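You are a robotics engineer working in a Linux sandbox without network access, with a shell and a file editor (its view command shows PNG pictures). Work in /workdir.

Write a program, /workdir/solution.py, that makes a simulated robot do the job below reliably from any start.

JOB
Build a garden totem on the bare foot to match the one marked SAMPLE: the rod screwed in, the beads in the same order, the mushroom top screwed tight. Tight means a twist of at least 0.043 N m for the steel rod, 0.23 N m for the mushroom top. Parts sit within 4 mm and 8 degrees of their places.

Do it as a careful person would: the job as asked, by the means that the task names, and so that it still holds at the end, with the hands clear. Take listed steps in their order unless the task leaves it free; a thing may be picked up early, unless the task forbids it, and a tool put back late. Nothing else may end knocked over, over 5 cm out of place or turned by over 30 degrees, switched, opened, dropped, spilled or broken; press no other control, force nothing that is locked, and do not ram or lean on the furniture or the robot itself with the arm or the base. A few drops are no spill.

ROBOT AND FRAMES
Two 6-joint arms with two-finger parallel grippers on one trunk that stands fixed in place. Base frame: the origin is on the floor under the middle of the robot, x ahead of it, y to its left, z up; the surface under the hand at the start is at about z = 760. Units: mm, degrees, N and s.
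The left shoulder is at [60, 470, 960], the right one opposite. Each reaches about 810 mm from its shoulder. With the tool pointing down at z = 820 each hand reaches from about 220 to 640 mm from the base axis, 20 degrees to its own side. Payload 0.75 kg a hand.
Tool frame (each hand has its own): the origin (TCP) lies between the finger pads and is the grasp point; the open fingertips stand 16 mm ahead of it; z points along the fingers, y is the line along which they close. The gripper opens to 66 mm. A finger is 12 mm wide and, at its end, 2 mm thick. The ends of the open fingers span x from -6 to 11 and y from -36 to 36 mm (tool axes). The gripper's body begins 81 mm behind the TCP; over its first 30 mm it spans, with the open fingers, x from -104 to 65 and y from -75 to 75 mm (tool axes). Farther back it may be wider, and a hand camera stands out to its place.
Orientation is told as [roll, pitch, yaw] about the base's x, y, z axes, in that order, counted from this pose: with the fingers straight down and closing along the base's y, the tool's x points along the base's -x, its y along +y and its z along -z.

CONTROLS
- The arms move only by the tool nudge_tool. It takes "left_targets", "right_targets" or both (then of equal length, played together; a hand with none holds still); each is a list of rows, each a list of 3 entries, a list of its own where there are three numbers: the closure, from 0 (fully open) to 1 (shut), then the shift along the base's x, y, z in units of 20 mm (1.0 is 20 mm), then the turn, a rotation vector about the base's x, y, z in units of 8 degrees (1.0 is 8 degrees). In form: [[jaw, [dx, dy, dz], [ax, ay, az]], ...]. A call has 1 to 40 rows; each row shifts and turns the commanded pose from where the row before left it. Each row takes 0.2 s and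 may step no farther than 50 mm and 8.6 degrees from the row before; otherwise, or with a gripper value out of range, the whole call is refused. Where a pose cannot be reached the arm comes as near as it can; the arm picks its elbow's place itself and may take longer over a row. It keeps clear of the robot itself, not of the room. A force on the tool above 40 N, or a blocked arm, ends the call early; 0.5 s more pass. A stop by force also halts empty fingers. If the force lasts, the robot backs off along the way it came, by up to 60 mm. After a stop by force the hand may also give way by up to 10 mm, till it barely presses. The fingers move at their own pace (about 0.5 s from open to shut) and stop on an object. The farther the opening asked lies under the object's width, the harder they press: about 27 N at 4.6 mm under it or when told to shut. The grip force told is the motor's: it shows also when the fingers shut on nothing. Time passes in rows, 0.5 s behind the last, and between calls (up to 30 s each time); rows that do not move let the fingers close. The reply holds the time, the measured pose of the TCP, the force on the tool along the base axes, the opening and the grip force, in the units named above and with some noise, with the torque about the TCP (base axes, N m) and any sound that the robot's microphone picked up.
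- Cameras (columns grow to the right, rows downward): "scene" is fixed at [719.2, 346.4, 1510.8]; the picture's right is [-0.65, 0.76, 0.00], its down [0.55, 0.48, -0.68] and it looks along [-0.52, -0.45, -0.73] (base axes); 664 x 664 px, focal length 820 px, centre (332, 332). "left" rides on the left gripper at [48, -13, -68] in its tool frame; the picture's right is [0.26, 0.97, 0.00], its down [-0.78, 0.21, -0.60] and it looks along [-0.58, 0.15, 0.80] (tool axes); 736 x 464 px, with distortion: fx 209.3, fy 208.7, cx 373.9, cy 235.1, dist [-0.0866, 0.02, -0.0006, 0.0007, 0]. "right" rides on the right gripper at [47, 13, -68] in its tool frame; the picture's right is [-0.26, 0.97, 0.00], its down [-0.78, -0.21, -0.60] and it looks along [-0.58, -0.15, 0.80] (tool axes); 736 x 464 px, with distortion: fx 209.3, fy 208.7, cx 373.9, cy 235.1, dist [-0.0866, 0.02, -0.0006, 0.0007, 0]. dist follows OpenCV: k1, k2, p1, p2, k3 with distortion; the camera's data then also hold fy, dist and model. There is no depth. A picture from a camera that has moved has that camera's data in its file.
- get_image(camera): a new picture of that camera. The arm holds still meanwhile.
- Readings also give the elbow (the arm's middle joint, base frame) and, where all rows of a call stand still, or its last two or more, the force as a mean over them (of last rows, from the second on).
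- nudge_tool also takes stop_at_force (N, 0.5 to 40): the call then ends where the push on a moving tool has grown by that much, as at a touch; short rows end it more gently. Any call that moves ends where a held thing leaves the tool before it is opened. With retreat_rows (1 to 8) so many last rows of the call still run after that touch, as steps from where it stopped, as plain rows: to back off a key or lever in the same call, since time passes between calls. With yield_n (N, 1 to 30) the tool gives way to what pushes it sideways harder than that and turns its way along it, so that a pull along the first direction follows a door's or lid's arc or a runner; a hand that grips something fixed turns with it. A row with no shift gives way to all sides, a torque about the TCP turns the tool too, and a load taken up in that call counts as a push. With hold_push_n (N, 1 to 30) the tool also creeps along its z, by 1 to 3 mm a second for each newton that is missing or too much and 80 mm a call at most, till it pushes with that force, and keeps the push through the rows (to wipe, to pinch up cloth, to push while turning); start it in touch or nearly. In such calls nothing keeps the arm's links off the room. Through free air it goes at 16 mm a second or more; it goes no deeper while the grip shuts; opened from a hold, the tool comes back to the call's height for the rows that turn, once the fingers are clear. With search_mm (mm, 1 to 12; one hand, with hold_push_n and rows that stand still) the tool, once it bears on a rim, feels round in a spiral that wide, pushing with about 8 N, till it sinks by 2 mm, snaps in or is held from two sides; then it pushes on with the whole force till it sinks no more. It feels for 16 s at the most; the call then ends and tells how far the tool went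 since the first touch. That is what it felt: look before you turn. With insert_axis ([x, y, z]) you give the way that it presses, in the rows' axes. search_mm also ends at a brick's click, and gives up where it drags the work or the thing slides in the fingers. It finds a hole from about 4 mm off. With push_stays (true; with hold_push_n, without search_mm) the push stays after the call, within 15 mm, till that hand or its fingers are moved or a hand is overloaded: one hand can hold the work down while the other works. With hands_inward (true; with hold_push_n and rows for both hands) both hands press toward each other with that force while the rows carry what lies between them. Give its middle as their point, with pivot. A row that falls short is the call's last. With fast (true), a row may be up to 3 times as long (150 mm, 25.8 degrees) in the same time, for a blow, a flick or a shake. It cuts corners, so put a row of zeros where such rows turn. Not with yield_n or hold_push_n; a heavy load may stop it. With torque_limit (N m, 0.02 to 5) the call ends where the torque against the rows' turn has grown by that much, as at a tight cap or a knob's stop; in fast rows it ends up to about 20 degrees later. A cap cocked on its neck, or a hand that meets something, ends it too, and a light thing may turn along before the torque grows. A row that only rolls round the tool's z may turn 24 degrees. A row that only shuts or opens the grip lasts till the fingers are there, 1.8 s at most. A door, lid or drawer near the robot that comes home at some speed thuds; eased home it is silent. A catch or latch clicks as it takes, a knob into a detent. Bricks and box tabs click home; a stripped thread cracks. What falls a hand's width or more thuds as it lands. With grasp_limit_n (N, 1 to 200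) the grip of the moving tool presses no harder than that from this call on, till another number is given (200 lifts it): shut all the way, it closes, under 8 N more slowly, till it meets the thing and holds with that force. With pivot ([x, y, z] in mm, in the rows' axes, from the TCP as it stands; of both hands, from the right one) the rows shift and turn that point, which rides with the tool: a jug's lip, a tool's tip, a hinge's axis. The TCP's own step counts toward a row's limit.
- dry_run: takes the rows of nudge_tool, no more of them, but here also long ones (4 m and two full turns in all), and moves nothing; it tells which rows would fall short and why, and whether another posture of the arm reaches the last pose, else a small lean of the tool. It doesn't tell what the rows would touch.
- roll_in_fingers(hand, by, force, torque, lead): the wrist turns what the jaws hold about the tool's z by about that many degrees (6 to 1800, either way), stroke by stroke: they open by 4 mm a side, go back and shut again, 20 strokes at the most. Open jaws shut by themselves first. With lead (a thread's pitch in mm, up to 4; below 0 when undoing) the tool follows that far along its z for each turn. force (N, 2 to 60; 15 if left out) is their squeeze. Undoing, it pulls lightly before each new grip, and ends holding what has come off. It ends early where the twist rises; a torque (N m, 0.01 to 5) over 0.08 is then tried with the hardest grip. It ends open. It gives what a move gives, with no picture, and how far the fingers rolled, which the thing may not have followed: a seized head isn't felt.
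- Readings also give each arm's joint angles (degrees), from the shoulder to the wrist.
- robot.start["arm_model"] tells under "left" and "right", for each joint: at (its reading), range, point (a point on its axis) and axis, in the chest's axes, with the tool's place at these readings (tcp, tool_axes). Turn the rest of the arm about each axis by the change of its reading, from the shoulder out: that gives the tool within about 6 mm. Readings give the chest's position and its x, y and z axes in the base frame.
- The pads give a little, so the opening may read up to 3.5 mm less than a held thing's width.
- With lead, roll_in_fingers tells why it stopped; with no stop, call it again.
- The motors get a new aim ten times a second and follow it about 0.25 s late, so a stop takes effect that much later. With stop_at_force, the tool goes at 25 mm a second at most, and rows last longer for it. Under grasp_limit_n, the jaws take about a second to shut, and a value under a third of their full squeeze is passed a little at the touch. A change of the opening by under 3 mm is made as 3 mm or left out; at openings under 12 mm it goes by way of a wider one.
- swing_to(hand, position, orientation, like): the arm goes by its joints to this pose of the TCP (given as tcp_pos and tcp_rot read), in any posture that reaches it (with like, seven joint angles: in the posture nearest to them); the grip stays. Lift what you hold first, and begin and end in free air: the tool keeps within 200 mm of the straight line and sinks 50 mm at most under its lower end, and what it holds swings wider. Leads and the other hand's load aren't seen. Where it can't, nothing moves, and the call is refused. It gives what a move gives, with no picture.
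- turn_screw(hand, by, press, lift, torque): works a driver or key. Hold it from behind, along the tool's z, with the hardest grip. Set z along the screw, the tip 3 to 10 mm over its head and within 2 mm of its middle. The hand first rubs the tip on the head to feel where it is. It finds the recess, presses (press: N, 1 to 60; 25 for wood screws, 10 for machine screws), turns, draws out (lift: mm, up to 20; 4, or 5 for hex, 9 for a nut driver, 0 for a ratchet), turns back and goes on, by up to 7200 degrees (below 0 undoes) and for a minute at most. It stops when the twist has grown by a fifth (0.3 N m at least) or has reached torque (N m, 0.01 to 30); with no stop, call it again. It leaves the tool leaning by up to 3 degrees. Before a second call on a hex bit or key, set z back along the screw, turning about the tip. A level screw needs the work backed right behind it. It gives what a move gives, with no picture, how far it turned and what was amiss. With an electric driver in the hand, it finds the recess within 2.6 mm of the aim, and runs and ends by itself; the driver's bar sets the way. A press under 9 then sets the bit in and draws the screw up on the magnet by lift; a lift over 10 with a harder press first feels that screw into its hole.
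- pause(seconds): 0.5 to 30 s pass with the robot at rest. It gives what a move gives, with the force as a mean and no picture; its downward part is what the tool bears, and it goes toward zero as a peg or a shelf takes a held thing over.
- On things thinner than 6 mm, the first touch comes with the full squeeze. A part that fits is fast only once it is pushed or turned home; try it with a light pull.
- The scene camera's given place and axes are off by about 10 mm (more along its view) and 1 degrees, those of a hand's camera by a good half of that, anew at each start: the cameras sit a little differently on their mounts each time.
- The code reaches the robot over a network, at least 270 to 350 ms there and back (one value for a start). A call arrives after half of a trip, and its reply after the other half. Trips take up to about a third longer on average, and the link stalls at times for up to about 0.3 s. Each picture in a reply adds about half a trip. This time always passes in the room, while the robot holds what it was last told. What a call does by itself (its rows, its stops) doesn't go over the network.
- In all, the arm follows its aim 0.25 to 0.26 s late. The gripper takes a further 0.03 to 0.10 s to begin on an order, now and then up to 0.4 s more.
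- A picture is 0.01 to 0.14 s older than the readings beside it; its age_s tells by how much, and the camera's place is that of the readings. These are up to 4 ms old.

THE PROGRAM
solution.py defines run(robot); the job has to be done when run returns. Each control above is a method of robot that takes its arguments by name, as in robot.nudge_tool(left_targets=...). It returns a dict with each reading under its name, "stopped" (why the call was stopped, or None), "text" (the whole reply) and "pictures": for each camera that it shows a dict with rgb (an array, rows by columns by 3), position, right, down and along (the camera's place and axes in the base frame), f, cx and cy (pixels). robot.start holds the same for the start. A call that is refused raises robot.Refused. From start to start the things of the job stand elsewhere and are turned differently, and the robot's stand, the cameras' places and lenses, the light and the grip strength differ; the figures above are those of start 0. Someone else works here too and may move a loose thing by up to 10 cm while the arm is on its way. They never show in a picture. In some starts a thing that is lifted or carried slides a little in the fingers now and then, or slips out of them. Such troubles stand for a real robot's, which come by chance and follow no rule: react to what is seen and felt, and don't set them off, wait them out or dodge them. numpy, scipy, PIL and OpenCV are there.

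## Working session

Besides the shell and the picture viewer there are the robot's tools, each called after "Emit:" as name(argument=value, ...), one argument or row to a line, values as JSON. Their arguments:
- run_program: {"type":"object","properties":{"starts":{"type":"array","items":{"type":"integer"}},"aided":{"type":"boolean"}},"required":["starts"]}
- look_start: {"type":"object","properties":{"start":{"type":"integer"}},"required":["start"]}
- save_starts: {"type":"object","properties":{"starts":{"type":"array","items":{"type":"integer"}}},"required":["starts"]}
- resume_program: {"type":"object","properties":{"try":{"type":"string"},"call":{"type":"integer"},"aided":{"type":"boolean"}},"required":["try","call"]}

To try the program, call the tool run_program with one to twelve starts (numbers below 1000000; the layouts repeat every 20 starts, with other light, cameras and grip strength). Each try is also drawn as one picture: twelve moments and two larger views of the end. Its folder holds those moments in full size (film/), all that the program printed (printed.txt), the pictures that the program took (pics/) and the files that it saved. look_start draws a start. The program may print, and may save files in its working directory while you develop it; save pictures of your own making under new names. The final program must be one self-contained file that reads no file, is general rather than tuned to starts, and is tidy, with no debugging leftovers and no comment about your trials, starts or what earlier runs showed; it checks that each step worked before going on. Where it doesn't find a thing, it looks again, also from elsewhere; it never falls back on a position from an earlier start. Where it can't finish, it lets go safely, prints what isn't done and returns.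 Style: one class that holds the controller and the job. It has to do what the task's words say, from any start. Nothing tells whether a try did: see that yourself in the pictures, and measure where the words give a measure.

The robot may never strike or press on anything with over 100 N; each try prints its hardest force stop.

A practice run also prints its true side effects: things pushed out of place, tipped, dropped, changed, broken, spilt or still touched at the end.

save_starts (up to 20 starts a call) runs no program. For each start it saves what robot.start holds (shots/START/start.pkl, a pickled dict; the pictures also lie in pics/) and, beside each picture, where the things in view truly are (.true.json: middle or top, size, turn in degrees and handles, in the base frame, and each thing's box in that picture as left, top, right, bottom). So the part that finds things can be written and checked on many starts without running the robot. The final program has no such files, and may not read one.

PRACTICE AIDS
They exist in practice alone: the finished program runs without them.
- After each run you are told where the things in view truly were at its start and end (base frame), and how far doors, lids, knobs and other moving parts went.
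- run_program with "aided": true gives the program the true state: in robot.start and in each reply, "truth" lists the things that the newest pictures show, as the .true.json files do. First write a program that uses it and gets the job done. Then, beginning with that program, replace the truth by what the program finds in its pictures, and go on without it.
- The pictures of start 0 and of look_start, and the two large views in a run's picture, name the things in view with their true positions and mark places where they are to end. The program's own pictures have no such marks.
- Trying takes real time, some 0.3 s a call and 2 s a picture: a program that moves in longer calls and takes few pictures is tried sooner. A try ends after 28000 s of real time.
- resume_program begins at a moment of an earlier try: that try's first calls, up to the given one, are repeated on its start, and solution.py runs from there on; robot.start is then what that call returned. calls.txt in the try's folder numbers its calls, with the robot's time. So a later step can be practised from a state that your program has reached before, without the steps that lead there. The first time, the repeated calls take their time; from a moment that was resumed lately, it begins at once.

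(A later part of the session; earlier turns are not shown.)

```bash
cd /workdir; ls runs | tail -20; for s in 4 7 12; do echo "=== $s"; sed -n '/DROP/,$p' runs/031_start$s/log.txt | cut -c1-260 | head -34; done
```

```text
030_start0
030_start1
030_start10
030_start11
030_start12
030_start2
030_start3
030_start4
030_start5
030_start6
030_start7
030_start9
031_start0
031_start10
031_start12
031_start13
031_start15
031_start2
031_start4
031_start7
=== 4
  19    37 DROP kind 2
  20    38 PRINT Trouble: test drop
  22    41   recover -> None 
  24    43   look left q0.57 at [-19.1  38.4 199.5] dq [ 0.2 -0.   0.1 -1.  -0.1  0.8] foot [ 0.2 -0. ] cpu 0.3 | bl [-0.   0.4 -0. ] t0/0 q0.77; st [ 6.3 -4.5 -0.7] t73/108 q1.00
  24    43   view_spot [ 0.  0. 92.] 190 0.44 -> view 
  24    43   height_on_totem view steel rod -> None | true [ 70. -52.  16.] t108 y-135
  24    43   grasp steel rod right pose pose([ 76.3 -56.5  15.3] z[-0.7, 0.66, 0.28]) true [ 70. -52.  16.] t108 y-135 q [ 42.2  61.7  41.1 -14.3  60.8 -81.1] lean 59 lack 7.5 ease 0.5
  28    57   look right q0.51 at [ 74.1 -84.1  86.6] dq [-0.1 -0.   0.3 -0.3  1.2 -1.4] foot [-0.1 -0.1] cpu 0.4 | pi [-2.1  4.8 -0.5] t0/0 q0.65; mu [-1.4  1.4 -0.6] t0/0 q0.72
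  28    57   approach steel rod -> None | true [ 70. -52.  16.] t108 y-135
  30    63   look right q0.52 at [  0.2 -97.2 205.8] dq [-0.1 -0.1  0.2 -0.4  1.4 -1.4] foot [0.1 0.1] cpu 0.3 | ye [ 0.6  0.8 -0.4] t0/0 q0.67
  30    63   view_spot [ 76.3 -56.5   0. ] 300 0.09 -> view 
  33    73   look left q0.59 at [-82.  164.9 218.9] dq [ 0.2 -0.   0.3 -1.  -0.5  0.7] foot [ 0.3 -0. ] cpu 0.5 | ye [ 0.4 -0.6 -0.5] t0/0 q0.63; gr [ 0.9 -0.3 -0.9] t13/14 q0.61; pi [ 1.1 -0.6 -0.3] t0/0 q0.63; pu [ 0.8  0.4 -0. ] t0/0 q0.54; mu [ 0.5 -0.2 -0
  33    73   view_spot [-60. 130.   0.] 300 0.09 -> view 
  33    73   grasp steel rod right pose pose([ 75.4 -55.6  15.3] z[-0.7, 0.65, 0.28]) true [ 70. -52.  16.] t108 y-135 q [ 42.6  56.1  53.7 -16.7  49.1 -75.5] lean 59 lack 8.6 ease 0.7
  37    85   look right q0.50 at [ 65.2 -86.7  81.1] dq [-0.   0.   0.2 -0.5  1.4 -1.2] foot [-0.1  0. ] cpu 0.4 | pi [-1.5  5.  -0.5] t0/0 q0.63; mu [-1.   1.2 -0.5] t0/0 q0.72
  37    85   approach steel rod -> None | true [ 70. -52.  16.] t108 y-135
  39    92   look right q0.53 at [ -0.8 -95.2 204.9] dq [-0.  -0.   0.1 -0.5  1.4 -1.2] foot [0.  0.1] cpu 0.3 | ye [ 0.6  0.4 -0.4] t0/0 q0.70
  39    92   view_spot [ 75.4 -55.6   0. ] 300 0.09 -> view 
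  42   102   look left q0.58 at [-81.5 165.2 218.2] dq [ 0.2 -0.1  0.4 -1.  -0.5  0.8] foot [ 0.3 -0. ] cpu 0.5 | ye [ 0.2 -0.6 -0.5] t0/0 q0.63; gr [ 0.9 -0.7 -1.6] t12/14 q0.65; pi [ 1.  -0.7 -0.5] t0/0 q0.57; pu [ 0.5  0.6 -0. ] t0/0 q0.54; mu [ 0.4 -0.2 -0
  42   102   view_spot [-60. 130.   0.] 300 0.09 -> view 
  42   102   grasp steel rod right pose pose([ 75.4 -56.9  15.3] z[-0.71, 0.65, 0.28]) true [ 70. -52.  16.] t108 y-135 q [ 42.4  65.3  34.1 -13.3  67.2 -85. ] lean 59 lack 6.6 ease 0.5
  46   114   look right q0.49 at [ 78.2 -83.1  81.1] dq [-0.1  0.1  0.1 -0.2  1.4 -1.5] foot [-0.4  0.1] cpu 0.4 | pi [-2.7  4.7 -0.5] t0/0 q0.67; mu [-1.6  1.4 -0.4] t0/0 q0.71
  46   114   approach steel rod -> None | true [ 70. -52.  16.] t108 y-135
  48   121   look right q0.53 at [  0.6 -96.3 205.8] dq [-0.1  0.1 -0.  -0.4  1.5 -1.3] foot [0.1 0.1] cpu 0.3 | ye [ 0.6  0.6 -0.5] t0/0 q0.73
  48   121   view_spot [ 75.4 -56.9   0. ] 300 0.09 -> view 
  51   130   look left q0.61 at [-86.1 165.1 218.4] dq [ 0.2 -0.1  0.4 -0.9 -0.6  0.9] foot [ 0.2 -0. ] cpu 0.5 | ye [ 0.2 -0.6 -0.5] t0/0 q0.68; gr [ 0.9 -0.1 -1. ] t13/14 q0.65; pi [ 1.  -1.  -0.4] t0/0 q0.61; pu [ 0.9  0.5 -0. ] t0/0 q0.49; mu [ 0.4 -0.1 -0
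  51   130   view_spot [-60. 130.   0.] 300 0.09 -> view 
  51   130   grasp steel rod right pose pose([ 75.7 -57.6  15.3] z[-0.71, 0.65, 0.28]) true [ 70. -52.  16.] t108 y-135 q [ 42.4  65.4  33.8 -13.4  67.5 -85. ] lean 59 lack 6.6 ease 0.5
  55   143   look right q0.49 at [ 76.5 -79.9  80.6] dq [-0.1  0.1 -0.  -0.3  1.5 -1.5] foot [-0.3 -0.1] cpu 0.4 | pi [-2.2  4.4 -0.5] t0/0 q0.63; mu [-1.5  1.2 -0.5] t0/0 q0.76
  55   143   approach steel rod -> None | true [ 70. -52.  16.] t108 y-135
  57   150   look right q0.53 at [ -1.9 -98.1 206. ] dq [-0.   0.1 -0.2 -0.4  1.5 -1.4] foot [0.1 0.1] cpu 0.3 | ye [ 0.5  0.4 -0.5] t0/0 q0.70
  57   150   view_spot [ 75.7 -57.6   0. ] 300 0.09 -> view 
  60   159   look left q0.61 at [-80.3 164.1 220.2] dq [ 0.1 -0.1  0.5 -0.9 -0.6  0.9] foot [0.3 0. ] cpu 0.5 | ye [-0.1 -0.6 -0.5] t0/0 q0.66; gr [ 0.9 -0.5 -1.8] t13/14 q0.63; pi [ 0.9 -0.9 -0.5] t0/0 q0.61; pu [ 0.8  0.8 -0. ] t0/0 q0.60; mu [ 0.4 -0.1 -0.7
  60   159   view_spot [-60. 130.   0.] 300 0.09 -> view 
=== 7
  19    36 DROP kind 1
  20    37 PRINT Trouble: test drop
  22    40   recover -> None 
  24    43   look left q0.59 at [-33.4  43.1 200.3] dq [-0.  -0.   0.2 -0.4 -0.3  0.2] foot [-0.1  0.1] cpu 0.4 | ye [-0.1  0.1 -0.2] t0/0 q0.66; st [-0.5 -1.  -0.7] t87/93 q1.00
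  24    43   view_spot [ 0.  0. 92.] 190 0.44 -> view 
  24    43   height_on_totem view steel rod -> None | true [ -54. -113.    8.] t93 y175
  24    43   grasp steel rod right pose pose([ -54.5 -114.     7.3] z[0.11, 0.99, 0.05]) true [ -54. -113.    8.] t93 y175 q [ 40.4  44.1  82.4  34.5  27.9 108.1] lean 60 lack 6.0 ease 0.4
  28    55   look right q0.51 at [-64.6 -93.4  84.7] dq [ 0.  -0.2 -0.  -0.3 -1.5 -0.7] foot [-0.1 -0. ] cpu 0.3 | gr [-0.2 -0.7  0.5] t0/0 q0.61; st [ 1.1 -3.1 -0.9] t87/93 q1.00
  30    58   look right q0.40 at [-57.8 -97.9  43.3] dq [ 0.  -0.2 -0.1 -0.2 -1.5 -0.6] foot [0.  0.1] cpu 0.4 | gr [-0.5  0.6  0.1] t0/0 q0.54; st [ 1.3  0.8 -0.7] t87/93 q1.00
  33    62   look right q0.35 at [-52.3 -93.6  20.5] dq [ 0.  -0.1 -0.2 -0.1 -1.4 -0.8] foot [-0.1 -0. ] cpu 0.2 | st [ 2.7  1.4 -0.7] t87/93 q1.00
  34    64   approach steel rod -> pose([-51.5 -93.   19.2] z[0.21, 0.52, -0.83]) | true [ -54. -113.    8.] t93 y175
  36    66      sink -1.0/2 0.6/0
  38    71   pick_up steel rod -> right | true [ -70. -113.  116.] t93 y175
  38    71   set_down right RAISED there is no room to put the steel rod down
  38    71 PRINT Trouble: there is no room to put the steel rod down
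  39    72   recover -> None 
  39    72   set_down right RAISED there is no room to put the steel rod down
  39    72 PRINT Trouble: there is no room to put the steel rod down
  40    74   recover -> None 
  40    74   set_down right RAISED there is no room to put the steel rod down
  40    74 PRINT Trouble: there is no room to put the steel rod down
  41    76   recover -> None 
  41    76   set_down right RAISED there is no room to put the steel rod down
  41    76 PRINT Trouble: there is no room to put the steel rod down
  42    78   recover -> None 
  42    78   set_down right RAISED there is no room to put the steel rod down
  42    78 PRINT Trouble: there is no room to put the steel rod down
  42    78 == STEP withdraw
  42    78   set_down right RAISED there is no room to put the steel rod down
  42    78 PRINT Trouble: there is no room to put the steel rod down
  43    79   recover -> None 
  43    79   set_down right RAISED there is no room to put the steel rod down
  43    79 PRINT Trouble: there is no room to put the steel rod down
  44    81   recover -> None 
=== 12
  21    41 DROP kind 2
  22    42    # ['heard: thud']
  22    42 PRINT Trouble: test drop
  24    46   recover -> None 
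  26    48   look left q0.54 at [-39.1  44.9 208.6] dq [-0.1 -0.1 -0.  -0.   1.1 -1.5] foot [-0.  -0.1] cpu 0.5 | gr [-0.5 -0.4 -0.1] t0/0 q0.66; pu [-0.1  0.  -0.1] t0/0 q0.68; mu [ 0.5  0.3 -0.9] t0/0 q0.76
  26    48   view_spot [ 0.  0. 92.] 190 0.44 -> view 
  26    48   height_on_totem view steel rod -> None | true [-78.  53.  19.] t103 y-138
  28    52   look left q0.55 at [-40.4  46.8 233.4] dq [-0.1 -0.  -0.  -0.   1.1 -1.6] foot [-0.1 -0. ] cpu 0.5 | ye [ 0.3  0.1 -0.5] t0/0 q0.55; gr [-0.3 -0.1 -0.1] t0/0 q0.74; pi [ 1.5  0.6 -1.3] t22/19 q0.66; mu [ 0.4 -0.1 -0.9] t0/0 q0.68
  28    52   view_spot [-8.5  6.8  0. ] 300 0.09 -> view 
  30    56   look left q0.52 at [-98.6 162.4 231.5] dq [-0.1 -0.1  0.2 -0.   0.8 -1.6] foot [ 0.1 -0.1] cpu 0.5 | ye [ 0.7  0.5 -0.6] t0/0 q0.59; pi [ 1.2 -1.4 -0.7] t22/19 q0.49; mu [ 0.2 -0.7 -0.6] t0/0 q0.81; st [-16.1  15.1   7.5] t77/103 q1.00
  30    56   view_spot [-60. 130.   0.] 300 0.09 -> view 
  30    56   grasp steel rod left pose pose([-94.1  68.1  26.5] z[-0.72, 0.66, 0.22]) true [-78.  53.  19.] t103 y-138 q [-55.   27.1 118.2  79.   26.  111.6] lean 47 lack 0.0 ease 0.5
  33    67   look left q0.46 at [-103.5   35.9   84.1] dq [-0.3 -0.1 -0.1  0.6  1.4 -2.1] foot [ 0.3 -0. ] cpu 0.5 | bl [0.7 0.  0.2] t0/0 q0.64; ye [0.4 0.5 0.2] t0/0 q0.48; pi [ 3.4  2.3 -1. ] t19/19 q0.44; mu [ 1.6  0.5 -0.7] t0/0 q0.66; st [-8.9 11.7 -6. ]
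  33    67   approach steel rod -> None | true [-78.  53.  19.] t103 y-138
  33    67   grasp steel rod left pose pose([-86.9  64.7  13. ] z[-0.82, 0.55, -0.14]) true [-78.  53.  19.] t103 y-138 q [-41.   53.1  65.1  -6.1  95.2  -4. ] lean 46 lack 2.3 ease 0.8
  37    80   look left q0.40 at [-100.5   74.2   82.1] dq [-0.2 -0.1 -0.1  0.1  1.2 -1.5] foot [-0.1 -0.2] cpu 0.3 | bl [0.8 0.3 0.7] t0/0 q0.74; st [-9.3  6.3 -6. ] t98/103 q1.00
  39    83   look left q0.32 at [-100.2   70.3   40.4] dq [-0.2 -0.1 -0.2  0.1  1.2 -1.6] foot [-0.  -0.1] cpu 0.5 | bl [0.2 0.7 0.2] t0/0 q0.66; st [-12.    8.5  -6. ] t98/103 q1.00
  43    88   look left q0.34 at [-104.1   73.    17.7] dq [-0.2 -0.1 -0.2  0.1  1.2 -1.6] foot [-0.  0.] cpu 0.3 | st [-20.7  16.7  -1.3] t84/103 q1.00
  43    88   approach steel rod -> None | true [-78.  53.  19.] t103 y-138
  43    88   grasp steel rod left pose pose([-98.7  69.7  17.7] z[-0.78, 0.61, 0.1]) true [-78.  53.  19.] t103 y-138 q [-55.1  27.3 122.2  96.1  25.2  85.1] lean 47 lack 1.6 ease 0.4
  46    98   look left q0.45 at [-103.6   39.8   80.4] dq [-0.3 -0.1 -0.2  0.3  1.5 -1.7] foot [0.1 0.1] cpu 0.5 | bl [0.5 0.1 0.3] t0/0 q0.63; ye [ 0.3  0.5 -0.1] t0/0 q0.34; pi [-3.7 -6.   3.7] t31/19 q0.52; mu [ 1.3  0.5 -0.4] t0/0 q0.66; st [-10.2  11.7  -
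  46    98   approach steel rod -> None | true [-78.  53.  19.] t103 y-138
  46    98   grasp steel rod left pose pose([-88.2  64.7  12.4] z[-0.82, 0.55, -0.15]) true [-78.  53.  19.] t103 y-138 q [-41.1  52.5  66.1  -5.7  94.2  -4.4] lean 46 lack 3.2 ease 0.9
  49   108   look left q0.42 at [-101.1   74.8   81.6] dq [-0.2 -0.1 -0.2  0.1  1.2 -1.4] foot [-0.2 -0.2] cpu 0.4 | bl [0.8 0.3 0.6] t0/0 q0.71
  49   108   approach steel rod -> None | true [-78.  53.  19.] t103 y-138
  51   114   look left q0.53 at [-121.5  104.2  232.9] dq [-0.2 -0.  -0.1  0.1  1.1 -1.6] foot [ 0.  -0.3] cpu 0.5 | bl [0.3 0.3 0.1] t0/0 q0.65; ye [ 0.4  0.6 -0.5] t0/0 q0.58; pi [ 1.5  0.1 -0.9] t21/19 q0.64; mu [ 0.5 -0.7 -0.5] t0/0 q0.49
  51   114   view_spot [-88.2  64.7   0. ] 300 0.09 -> view 
  53   117   look left q0.51 at [-99.2 163.7 233.3] dq [-0.1 -0.1 -0.1  0.   1.  -1.5] foot [ 0.1 -0. ] cpu 0.5 | bl [ 0.7  0.5 -0. ] t0/0 q0.41; ye [ 0.6  0.4 -0.6] t0/0 q0.59; gr [ 0.2 -0.3 -0.1] t0/0 q0.70; pi [ 2.  -0.9 -1.6] t21/19 q0.61; mu [ 0.3 -0.9 -0
  53   117   view_spot [-60. 130.   0.] 300 0.09 -> view 
  53   117   grasp steel rod left pose pose([-98.1  68.7  17.6] z[-0.75, 0.65, 0.1]) true [-78.  53.  19.] t103 y-138 q [-55.3  27.3 122.6  99.9  25.7  84.9] lean 47 lack 2.1 ease 0.4
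  56   126   look left q0.47 at [-103.2   37.1   82.3] dq [-0.2 -0.1 -0.2  0.4  1.5 -1.7] foot [0.2 0. ] cpu 0.5 | bl [0.6 0.  0.1] t0/0 q0.66; ye [ 0.3  0.5 -0.2] t0/0 q0.34; pi [ 5.5  2.  -0.7] t20/19 q0.44; mu [ 1.6  0.5 -0.6] t0/0 q0.69; st [-10.2  11.7  -
  56   126   approach steel rod -> None | true [-78.  53.  19.] t103 y-138
  56   126   grasp steel rod left pose pose([-88.2  64.7  12.4] z[-0.83, 0.54, -0.15]) true [-78.  53.  19.] t103 y-138 q [-40.8  52.3  66.2  -6.5  94.1  -4.2] lean 46 lack 3.4 ease 0.9
  59   137   look left q0.42 at [-101.2   74.9   82.2] dq [-0.2 -0.2 -0.2  0.2  1.3 -1.5] foot [-0.1 -0.2] cpu 0.3 | bl [0.8 0.3 0.4] t0/0 q0.70; st [-9.4  5.8 -6. ] t98/103 q1.00
```

```bash
cd /workdir/src; cat t41.py; cat ed.py; cat u.py | head -60; for s in 10 15 0 13; do echo "=== $s"; sed -n '/DROP/,$p' ../runs/031_start$s/log.txt | cut -c1-240 | head -9; done
```

```text
from t10 import *
ch=np.random.default_rng(1)
def lying(b):
    m=b.maps(ROD.name)
    while True:
        c=np.r_[ch.uniform(-120,60),ch.uniform(-170,120),4.]; a=ch.uniform(0,np.pi); w=np.r_[np.cos(a),np.sin(a),0]
        if headroom(m[4],c+np.linspace(-72,72,30)[:,None]*w).min()>3: return Record(place=c,axes=tilt_to(w))
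for i in range(20):
    b=builder(i); out=[]; pose=lying(b); t=time.time()
    for k in range(3):
        try:
            b.poses[ROD.name]=pose
            g=b.plan_grasp(ROD,pose); g.held=pinched(g.pose,g); del b.poses[ROD.name]
            pl=b.plan_placing(g.arm,ROD,g.held,b.maps())
            out.append('%s h%d e%.1f lack %.1f L%d %s'%(pose.place[:2].round(),heading(pose.axes[:,2])/DEG,g.ease,g.lack,upright_grip(ROD,g.held)[0]/DEG,'OK' if pl else 'down'))
            if pl: break
            g.arm.part,g.arm.held=ROD,g.held; p,A=b.plan_setting_down(g.arm); c=p+A@g.held.place; w=unit((A@g.held.axes)[:,2]*FLAT); pose=Record(place=c*FLAT+4*Z,axes=tilt_to(w))
        except RuntimeError as e: out.append("%s h%d "%(pose.place[:2].round(),heading(pose.axes[:,2])/DEG)+str(e).upper()); break
    print(i,' | '.join(out),'%.0fs'%(time.time()-t),flush=True)
class Ed:
    def __init__(s,f): s.f='/workdir/src/'+f; s.s=open(s.f).read()
    def rep(s,a,b,n=1):
        assert s.s.count(a)==n,(s.s.count(a),a)
        s.s=s.s.replace(a,b); return s
    def between(s,a,b,new):
        i=s.s.index(a); j=s.s.index(b,i) if b else len(s.s)
        s.s=s.s[:i]+new+s.s[j:]; return s
    def __enter__(s): return s
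    def __exit__(s,t,*a):
        if t is None: open(s.f,'w').write(s.s)
from sol import *
import pickle, json, glob, time
np.set_printoptions(suppress=True, linewidth=200, precision=2)
def save(name, im): cv2.imwrite('/workdir/pics/' + name + '.png', im[..., ::-1])
def draw(view, sets, box=None, k=3):
    im = np.clip(view.rgb, 0, 255).astype(np.uint8)
    x0, y0, x1, y1 = box or (0, 0, im.shape[1], im.shape[0])
    im = cv2.copyMakeBorder(im, 300, 300, 300, 300, cv2.BORDER_CONSTANT)
    im = cv2.resize(im[y0+300:y1+300, x0+300:x1+300], None, fx=k, fy=k, interpolation=cv2.INTER_CUBIC)
    for pts, col in zip(sets, [(0,255,255),(255,0,255),(255,255,255),(0,0,0)]*9):
        for p in pts:
            if np.abs(p).max()<2000: cv2.circle(im, (int(((p[0] - x0 + .5) * k - .5) * 16), int(((p[1] - y0 + .5) * k - .5) * 16)), 16, col, -1, cv2.LINE_AA, 4)
    return im
def sheet(ims, n):
    ims = ims + [ims[0]*0] * (-len(ims) % n)
    return np.vstack([np.hstack(ims[i:i+n]) for i in range(0, len(ims), n)])
def shot(i):
    s = pickle.load(open('/workdir/shots/%d/start.pkl' % i, 'rb')); T = {}
    for f in glob.glob('/workdir/shots/%d/pics/*.true.json' % i):
        for t in json.load(open(f))['things']: T[t['name']] = t
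    return s, list(T.values())
NAMES = {'blue bead':'blue','yellow bead':'yellow','green bead':'green','pink bead':'pink','purple bead':'purple','mushroom top':'top','steel rod':'rod'}
def board_of(truth):
    f = [t for t in truth if 'totem board' in t['name']][0]; B = about_z(np.radians(f['yaw'] + 90))
    return np.array(f['centre']) * FLAT + B @ [30, 0, 0] + 770 * Z, B
def things(truth, o, B): return {NAMES[t['name']]: Record(p=(np.array(t['centre']) - o) @ B, tilt=t['tilt'], yaw=t['yaw']) for t in truth if t['name'] in NAMES}
def views():
    V=[]
    for d in pickle.load(open('/workdir/src/views.pkl','rb')):
        v=make_view(d['pic']); p,R=d['tool']; v=placed(v,p+R@d['mount'][0],R@d['mount'][1]); v.white=measure_white(v)
        v.tool=d['tool']; v.opening=d['opening']; v.force=d['force']; v.tag='%s/%d'%(d['run'],d['i']); v.parts=things(d['truth'],d['o'],d['B']); v.B=d['B']
        if v.white is None: v.white=V[-1].white
        V.append(v)
    return V
def start_views():
    V=[]
    for i in range(20):
        s,T=shot(i); o,B=board_of(T)
        for h in SHOULDER:
            v=relative(make_view(s['pictures'][h]),o,B); v.white=measure_white(v)
            if v.white is None: continue
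            x,m=search_board(v)
            x,C,q=fit_board(v,BOARD,x,np.diag(np.r_[[15]*3,[.06]*3,.7,.7,.02]**2))
            if q>.35:
                w=shifted(v,x); p,R=read_pose(s,h); m=relative(make_view(s['pictures'][h]),p,R); m=find_mount(m,66)
                Rt=w.axes@m.axes.T; w.tool=(w.eye-Rt@m.eye,Rt); w.opening=66; w.force=0; w.tag='shot%d%s'%(i,h[0]); w.parts=things(T,o,B); w.B=B; V.append(w)
    return V
K=dict(zip(['blue','yellow','green','pink','purple','top'],BEADS+[TOP]))
def prep(v): sort_colours(v); return v
def all_views(): return [prep(v) for v in views()+pickle.load(open('/workdir/src/sviews.pkl','rb'))]
def tilt_of(A): return np.degrees(np.arccos(np.clip(A[2,2],-1,1)))
def show_fit(v,part,f,size=300):
    e=outline(part.solids,relative(v,f.place,f.axes),4); c=project(v,f.place); r=int(36/np.linalg.norm(f.place-v.eye)*209*1.2)
    k=max(1,int(round(size/2/r))); b=(int(c[0])-r,int(c[1])-r,int(c[0])+r,int(c[1])+r)
    return cv2.resize(draw(v,[e.pixels],b,k),(size,size))
def label(im,s): cv2.putText(im,s,(2,12),0,.42,(255,255,255),1,cv2.LINE_AA); return im

def run_views(pattern, want=None):
    out=[]
    for d in sorted(glob.glob('/workdir/runs/'+pattern)):
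=== 10
  21    41 DROP kind 1
  22    42    # ['heard: thud']
  22    42 PRINT Trouble: test drop
  24    45   recover -> None 
  26    48   look left q0.59 at [-20.4  45.5 201.4] dq [-0.1  0.2  0.1  0.9  0.7  0.6] foot [ 0.2 -0.1] cpu 0.3 | bl [0.1 0.5 0.1] t0/0 q0.69; gr [-0.2 -0.9 -0. ] t0/0 q0.53
  26    48   view_spot [ 0.  0. 92.] 190 0.44 -> view 
  26    48   height_on_totem view steel rod -> None | true [ -18. -122.   26.] t108 y-56
  28    51   look left q0.60 at [-44.9  52.2 210.3] dq [-0.2  0.2  0.   0.9  0.8  0.5] foot [ 0.2 -0.1] cpu 0.4 | bl [0.  0.5 0.1] t0/0 q0.77; gr [ 0.1 -0.3 -0. ] t0/0 q0.60
  28    51   view_spot [ -6.8 -26.7   0. ] 300 0.09 -> view 
=== 15
  21    40 DROP kind 2
  22    41    # ['heard: thud']
  22    41 PRINT Trouble: test drop
  24    44   recover -> None 
  26    46   look left q0.56 at [-21.7  35.9 197.6] dq [ 0.1 -0.2  0.1 -1.6  0.1 -0.2] foot [ 0.1 -0.1] cpu 0.4 | bl [-0.1 -0.2 -0.6] t18/19 q0.63; gr [-0.1 -0.1 -0.1] t0/0 q0.56; pu [ 2.4 -0.1 -3.5] t2/0 q0.83; st [ 4.6 -8.4 -1. ] t77/104 
  26    46   view_spot [ 0.  0. 92.] 190 0.44 -> view 
  26    46   height_on_totem view steel rod -> None | true [  8. -73.  21.] t104 y-26
  26    46   approach steel rod RAISED the steel rod can't be reached
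  26    46   pick_up steel rod RAISED the steel rod can't be reached
=== 0
  19    37 DROP kind 2
  20    38 PRINT Trouble: test drop
  22    41   recover -> None 
  24    43   look left q0.54 at [-10.8  43.2 197.2] dq [-0.1  0.  -0.3  1.4 -0.  -0.2] foot [ 0.3 -0.2] cpu 0.5 | ye [ 0.  -0.2 -0.5] t0/0 q0.58; gr [-0.1 -0.1 -0. ] t0/0 q0.56; pu [ 0.3 -0.   0.1] t0/0 q0.75
  24    43   view_spot [ 0.  0. 92.] 190 0.44 -> view 
  24    43   height_on_totem view steel rod -> None | true [149.  27.  -6.] t90 y-148
  26    46   look left q0.56 at [-37.2  81.3 205.7] dq [-0.1  0.  -0.3  1.3 -0.  -0.2] foot [0.4 0.1] cpu 0.5 | bl [0.4 0.6 0.2] t0/0 q0.59; ye [ 0.4 -0.2 -0.6] t0/0 q0.60; gr [ 0.5 -0.4 -0. ] t0/0 q0.52; pu [ 0.1  0.1 -0. ] t0/0 q0.71
  26    46   view_spot [-4.2  5.7  0. ] 300 0.09 -> view 
  28    49   look left q0.51 at [-70.7 171.3 215.9] dq [-0.1  0.1 -0.2  1.1 -0.2 -0.1] foot [ 0.1 -0.1] cpu 0.4 | bl [1.1 0.7 0.1] t0/0 q0.52; gr [-0.5 -1.  -0. ] t0/0 q0.48; pu [ 0.3 -0.3 -0. ] t0/0 q0.80; mu [ 1.  -0.3 -1. ] t0/0 q0.53
=== 13
  19    36 DROP kind 1
  20    39 PRINT Trouble: test drop
  22    42   recover -> None 
  24    44   look right q0.56 at [-56.2  -6.8 197.8] dq [ 0.4  0.   0.  -1.5 -2.2  1.4] foot [-0.1  0. ] cpu 0.2 | 
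  24    44   view_spot [ 0.  0. 92.] 190 0.44 -> view 
  24    44   height_on_totem view steel rod -> None | true [ -3.1 -29.7 102. ] t0 y-35
  26    47   look right q0.54 at [-103.   -25.2  203.9] dq [ 0.4  0.   0.1 -1.5 -2.3  1.5] foot [-0.1 -0.2] cpu 0.3 | bl [ 0.3 -0.7  0.3] t0/0 q0.76; pu [1.1 1.2 2.7] t5/0 q0.73
  26    47   view_spot [ -6.8 -28.2   0. ] 300 0.09 -> view 
  28    50   look right q0.61 at [-111.   113.7  216.5] dq [ 0.4  0.1  0.1 -1.6 -2.5  1.5] foot [ 0.1 -0.4] cpu 0.5 | bl [ 0.9 -1.   0.1] t0/0 q0.65; gr [ 0.5  0.2 -0. ] t0/0 q0.58; pi [ 1.3  0.1 -0.9] t23/24 q0.55; pu [ 0.9  0.6 -0.1] t0/0
```

```bash
cd /workdir; echo "=== 2"; sed -n '/DROP/,$p' runs/031_start2/log.txt | grep -v "  look \|stroke" | cut -c1-240 | head -50
```

```text
=== 2
  20    40 DROP kind 2
  21    42 PRINT Trouble: test drop
  23    45   recover -> None 
  25    48   view_spot [ 0.  0. 92.] 190 0.44 -> view 
  25    48   height_on_totem view steel rod -> 5.54 | true [ 0.  0. 99.] t0 y-41
  25    48 == STEP tighten_rod
  27    51   view_spot [  0.   0. 144.] 150 0.70 0 -> view 
  27    51   height_on_totem view steel rod -> 7.84 | true [ 0.  0. 99.] t0 y-41
  27    51   spare_thread steel rod -> 7.00 | true [ 0.  0. 99.] t0 y-41
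  86   186   view_spot [  0.   0. 144.] 150 0.70 0 -> view 
  86   186   height_on_totem view steel rod -> 2.21 | true [ 0.  0. 92.] t0 y-43
  86   186   spare_thread steel rod -> 2.21 | true [ 0.  0. 92.] t0 y-43
 117   255   view_spot [  0.   0. 144.] 150 0.70 0 -> view 
 117   255   height_on_totem view steel rod -> 1.95 | true [ 0.  0. 92.] t0 y-43
 117   255   spare_thread steel rod -> 1.95 | true [ 0.  0. 92.] t0 y-43
 147   322   view_spot [  0.   0. 144.] 150 0.70 0 -> view 
 147   322   height_on_totem view steel rod -> -1.40 | true [ 1. -1. 92.] t0 y-42
 147   322   spare_thread steel rod -> 0.00 | true [ 1. -1. 92.] t0 y-42
 159   348    # ['stopped in row 9 (left hand): the held thing left the tool; the commanded pose is now the measured one']
 177   386 == STEP withdraw
 178   392 END [ 1. -1. 92.] t0 y-42
 178   392 END ('blue bead', '[-113.  -15.   15.] t0 y23') ('yellow bead', '[-121.  108.    8.] t0 y34') ('green bead', '[-119. -192.   18.] t0 y-90') ('pink bead', '[-27. 226.   8.] t0 y165') ('purple bead', '[ 38. -91.  13.] t0 y-170') ('
```

```bash
cd /workdir/src; cat t10.py; for f in t42.py t43.py t44.py; do echo "--- $f"; cat $f; done; sed -n 60,80p u.py
```

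```text
from u import *
import sys
class Fake:
    Refused=ValueError
def builder(i):
    s,T=shot(i); o,B=board_of(T); r=Fake(); r.start=s; b=TotemBuilder.__new__(TotemBuilder); b.robot=r; b.reply=s
    b.arms=[Record(hand=h,model=np.r_[np.zeros(6),o,heading(B[:,0])],parked=False,part=None,mount=relative(make_view(s['pictures'][h]),*read_pose(s,h))) for h in SHOULDER]
    b.foot=np.zeros(3); b.poses={ROD.name: IN_HOLDER}; b.built=[]; b.order=BEADS; b.last_spots={}
    for k,v in things(T,o,B).items():
        if k=='rod': continue
        p=v.p; ax=Z
        if v.tilt>2:
            d=np.array([p[0]-np.clip(p[0],-110,50),p[1]-np.clip(p[1],-205,205),0]); d=unit(d) if d.any() else X
            if v.tilt>80: d=circle(12)[int(sys.argv[1]) if len(sys.argv)>1 else 0]
            ax=Z*np.cos(v.tilt*DEG)+d*np.sin(v.tilt*DEG)
        b.poses[K[k].name]=Record(place=p,axes=tilt_to(ax))
    return b
def desc(b,arm,A): 
    az=heading(np.cross(A[:,1],Z)); return '%s az%4d l%3d'%(arm.hand[0],wrap(az-heading(-shoulder_of(arm)))/DEG,np.arctan2(A[:,2]@unit(np.cross(A[:,1],Z)),-A[2,2])/DEG)
if __name__=='__main__':
  for i in (16,2,15):
    b=builder(i); out=[]; t=time.time()
    for part in [ROD]+BEADS+[TOP]:
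        try:
            g=b.plan_grasp(part,b.poses[part.name]); g.held=pinched(g.pose,g); del b.poses[part.name]
            pl=b.plan_placing(g.arm,part,g.held,b.maps(*b.built))
            out.append('%s %.1f: %s>%s'%(part.name[:2],g.ease,desc(b,g.arm,g.axes),desc(b,g.arm,pl.axes)[2:] if pl else 'NONE %d'%(upright_grip(part,g.held)[0]/DEG)))
            if not pl:
                g.arm.part,g.arm.held=part,g.held; p,A=b.plan_setting_down(g.arm); c=p+A@g.held.place; g2=b.plan_grasp(part,upright_at(c*FLAT+Z*part.height/2))
                out.append('DOWN %s %s again %s %s'%(c.round(),desc(b,g.arm,A),desc(b,g2.arm,g2.axes),bool(b.plan_placing(g2.arm,part,pinched(g2.pose,g2),b.maps(*b.built)))))
        except RuntimeError as e: out.append(str(e).upper())
        b.poses[part.name]=upright_at(Z*b.seat(part)); b.built.append(part.name)
        if part is ROD or part is TOP:
            p=b.plan_strokes(part); out.append('[%s %d]'%(desc(b,p.arm,p.sweep[0]),p.angle/DEG))
    print(i,' | '.join(out),'%.0fs'%(time.time()-t),flush=True)
--- t42.py
from u import *
import sys
def rest_rod(heights, spots):
    """The rod's middle and its direction when it is laid with its middle over each (x, y, heading)."""
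    ways, reach = np.c_[np.cos(spots[:, 2]), np.sin(spots[:, 2]), np.zeros(len(spots))], np.linspace(4, ROD_LENGTH / 2, 9)
    ahead, behind = (np.stack([-headroom(heights, spots * FLAT + ways * far) for far in side * reach]) for side in (1, -1))
    slopes = ((ahead[:, None] - behind) / np.add.outer(reach, reach)[..., None]).reshape(-1, len(spots))
    levels = np.repeat(ahead, len(reach), 0) - slopes * np.repeat(reach, len(reach))[:, None]
    slope = np.take_along_axis(slopes, levels.argmax(0)[None], 0)
    return spots * FLAT + np.outer(levels.max(0) + ROD.radius, Z), unit(ways + slope.T * Z)

def guess_lying(view, heights):
    tones = tone(cv2.GaussianBlur(view.rgb, (0, 0), 1.0) / view.white)
    grey = (np.clip((0.33 - np.abs(tones[..., 1])) / 0.13, 0, 1) * (tones[..., 0] > -1.2)).astype(np.float32); view.thin=grey
    ways = rays(view, np.argwhere(cv2.morphologyEx(grey, cv2.MORPH_TOPHAT, np.ones((21, 21))) > 0.7)[:, ::-1] * 1.0)
    spots = view.eye - ways * view.eye[2] / np.minimum(ways[:, 2:], -0.01)
    spots, chance = spots[over_board(spots, 100)], np.random.default_rng(0)
    if len(spots) < 100: return None
    trials = chance.choice(spots, 8000) * FLAT + chance.uniform(0, np.pi, (8000, 1)) * Z
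    for scatter in (8, 4, 4, 2, 1, 0):
        places, ways = rest_rod(heights, trials)
        line = places[:, None] + np.r_[-78, np.linspace(-68, 68, 18), 78][:, None] * ways[:, None]
        across = unit(np.cross(ways, places - view.eye))[:, None]
        left, middle, right = (pick_up_colours(grey, project(view, line + aside * across)) for aside in (-7.5, 0, 7.5))
        bar = middle * (1 - left) * (1 - right)
        merit = (bar[:, 1:-1].sum(1) - 2 * bar[:, [0, -1]].sum(1)) / 18 * in_picture(view, project(view, line)).all(1) * (np.abs(ways[:,2])<.35)* (places[:,2]<45)
        best = trials[np.argsort(-merit)[:30]]
        trials = np.r_[best, chance.choice(best, 800) + chance.normal(size=(800, 3)) * scatter * [1.5, 1.5, 0.015]]
    k = merit.argmax()
    return Record(place=places[k], axes=tilt_to(ways[k]), merit=merit[k])

def heights_of(r):
    return height_maps([posed(PARTS[n].bulk, Record(**p)) for n,p in r.poses.items() if n!=ROD.name])[0]
if __name__=='__main__':
  R=run_views('0[23][04]*', lambda r: 'steel rod' in r.truth and r.truth['steel rod']['tilt']>30 and r.truth['steel rod']['age']==0 and not r.part and r.quality>.3)
  ims=[]
  for r in R:
    if '024' in r.tag and r.n>(212 if '/17' in r.tag else 160): continue
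    v=load(r); t=time.time(); g=guess_lying(v,heights_of(r)); T=r.truth['steel rod']
    if not g: continue
    f=fit_rod(v,g,g.place,np.array([2,2,.5,.01,.01,.02]),v.carried)
    if g.merit>.5 or np.linalg.norm(g.place-T['p'])<30: print(r.tag,'m%.2f q%.2f'%(g.merit,f.quality),(g.place-T['p']).round(),(f.place-T['p']).round(1),'t%d/%d h%.1f'%(tilt_of(f.axes),T['tilt'],heading(f.axes[:,2])/DEG%180),'%.1fs'%(time.time()-t))
    if r.tag in sys.argv: ims+= [draw(v,[project(v,posed(np.linspace(-72,72,12)[:,None]*Z,f))],None,1),(v.thin[...,None]*255*np.ones(3)).astype(np.uint8)]
  if ims: save('lying',sheet(ims,2))
--- t43.py
from u import *
import sol,sys
sol.THRESH=0.7
def heights_of(r):
    return height_maps([posed(PARTS[n].bulk, Record(**p)) for n,p in r.poses.items() if n!=ROD.name])[0]
def test(r):
    v=load(r); g=find_fallen_rod(v,heights_of(r))
    if g:
        f=fit_rod(v,g,g.place,np.array([2,2,.5,.01,.01,.02]),v.carried); g.q=f.quality
        g.im=label(cv2.resize(draw(v,[project(v,posed(np.linspace(-72,72,7)[:,None]*Z,g))],tuple(np.r_[project(v,g.place)-100,project(v,g.place)+100].astype(int)),1),(250,250)),r.tag+' %.2f %.2f'%(g.merit,g.q))
    return g
R=run_views('0[23][04]*', lambda r: 'steel rod' in r.truth and r.truth['steel rod']['tilt']>30 and r.truth['steel rod']['age']==0 and not r.part and r.quality>.3)
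good=[];ims=[]
for r in R:
    if '024' in r.tag and r.n>(212 if '/17' in r.tag else 160): continue
    g=test(r); T=r.truth['steel rod']
    if g and np.linalg.norm(g.place-T['p'])<40: good.append('%.2f+%.2f e%d'%(g.merit,g.q,np.linalg.norm(g.place-T['p'])))
    elif g: ims.append(g.im)
print(*good,sep='; ')
R=run_views('0[23][590]*', lambda r: 'steel rod' in r.truth and r.truth['steel rod']['tilt']<30 and r.quality>.3 and r.eye[2]>150 and len(r.built)<2)[::2]
for r in R:
    g=test(r)
    if g and g.merit>.7: ims.append(g.im)
print(len(ims)); ims and save('lying',sheet(ims[:18],6))
--- t44.py
from t10 import *
for i,c,h in ((5,(-80,150),136),(16,(-110,150),142),(0,(-116,25),165),(3,(-119,-94),75),(4,(-63,-79),103)):
    b=builder(i); w=np.r_[np.cos(h*DEG),np.sin(h*DEG),0]; pose=Record(place=np.r_[c,4.],axes=tilt_to(w)); maps=b.maps(ROD.name)
    print(i, {k:v.place[:2].round().tolist() for k,v in b.poses.items()})
    for arm in b.arms:
        for az in (h,h+180):
            for lean in (-43,0):
                A=leaning(az*DEG,lean*DEG); g=grasp_with(ROD,pose,A,maps)
                if not g: print(arm.hand,az,lean,'no room for tips'); continue
                pts=gripper_points(28); aloft=within_reach(arm,g.place-140*A[:,2],A)
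                print(arm.hand,az,lean,'lack %.1f'%g.lack,[ease_of(arm,maps,pts,[p],A) for p in (g.place,g.place+25*g.way,aloft)],(joints_for(arm,g.place,A)/DEG).round())
    for d in sorted(glob.glob('/workdir/runs/'+pattern)):
        try: V=pickle.load(open(d+'/views.pkl','rb'))[0]
        except Exception: continue
        for r in V:
            r=Record(**r); r.dir=d; r.tag=d.split('/')[-1].replace('_start','/')+':%d'%r.n
            if want is None or want(r): out.append(r)
    return out
PICS={}
def load(r):
    if r.dir not in PICS:
        V=pickle.load(open(r.dir+'/views.pkl','rb'))[0]; F=sorted([f for f in glob.glob(r.dir+'/pics/*.png')],key=lambda f:int(f.split('/')[-1].split('_')[0]))
        PICS[r.dir]=dict(zip([v['n'] for v in V][::-1],F[::-1]))
    f=PICS[r.dir][r.n]; assert r.hand in f,(f,r.tag)
    v=Record(eye=r.eye,axes=r.axes,focal=r.lens[0],middle=r.lens[1],dist=r.lens[2],rgb=cv2.imread(f)[...,::-1].astype(np.float32),white=r.white,quality=r.quality,tag=r.tag)
    tool=Record(**r.tool); v.tool=tool; v.carried=[posed(c,tool) for c in finger_corners(r.opening,-45.)]
    sort_colours(v); return v
```

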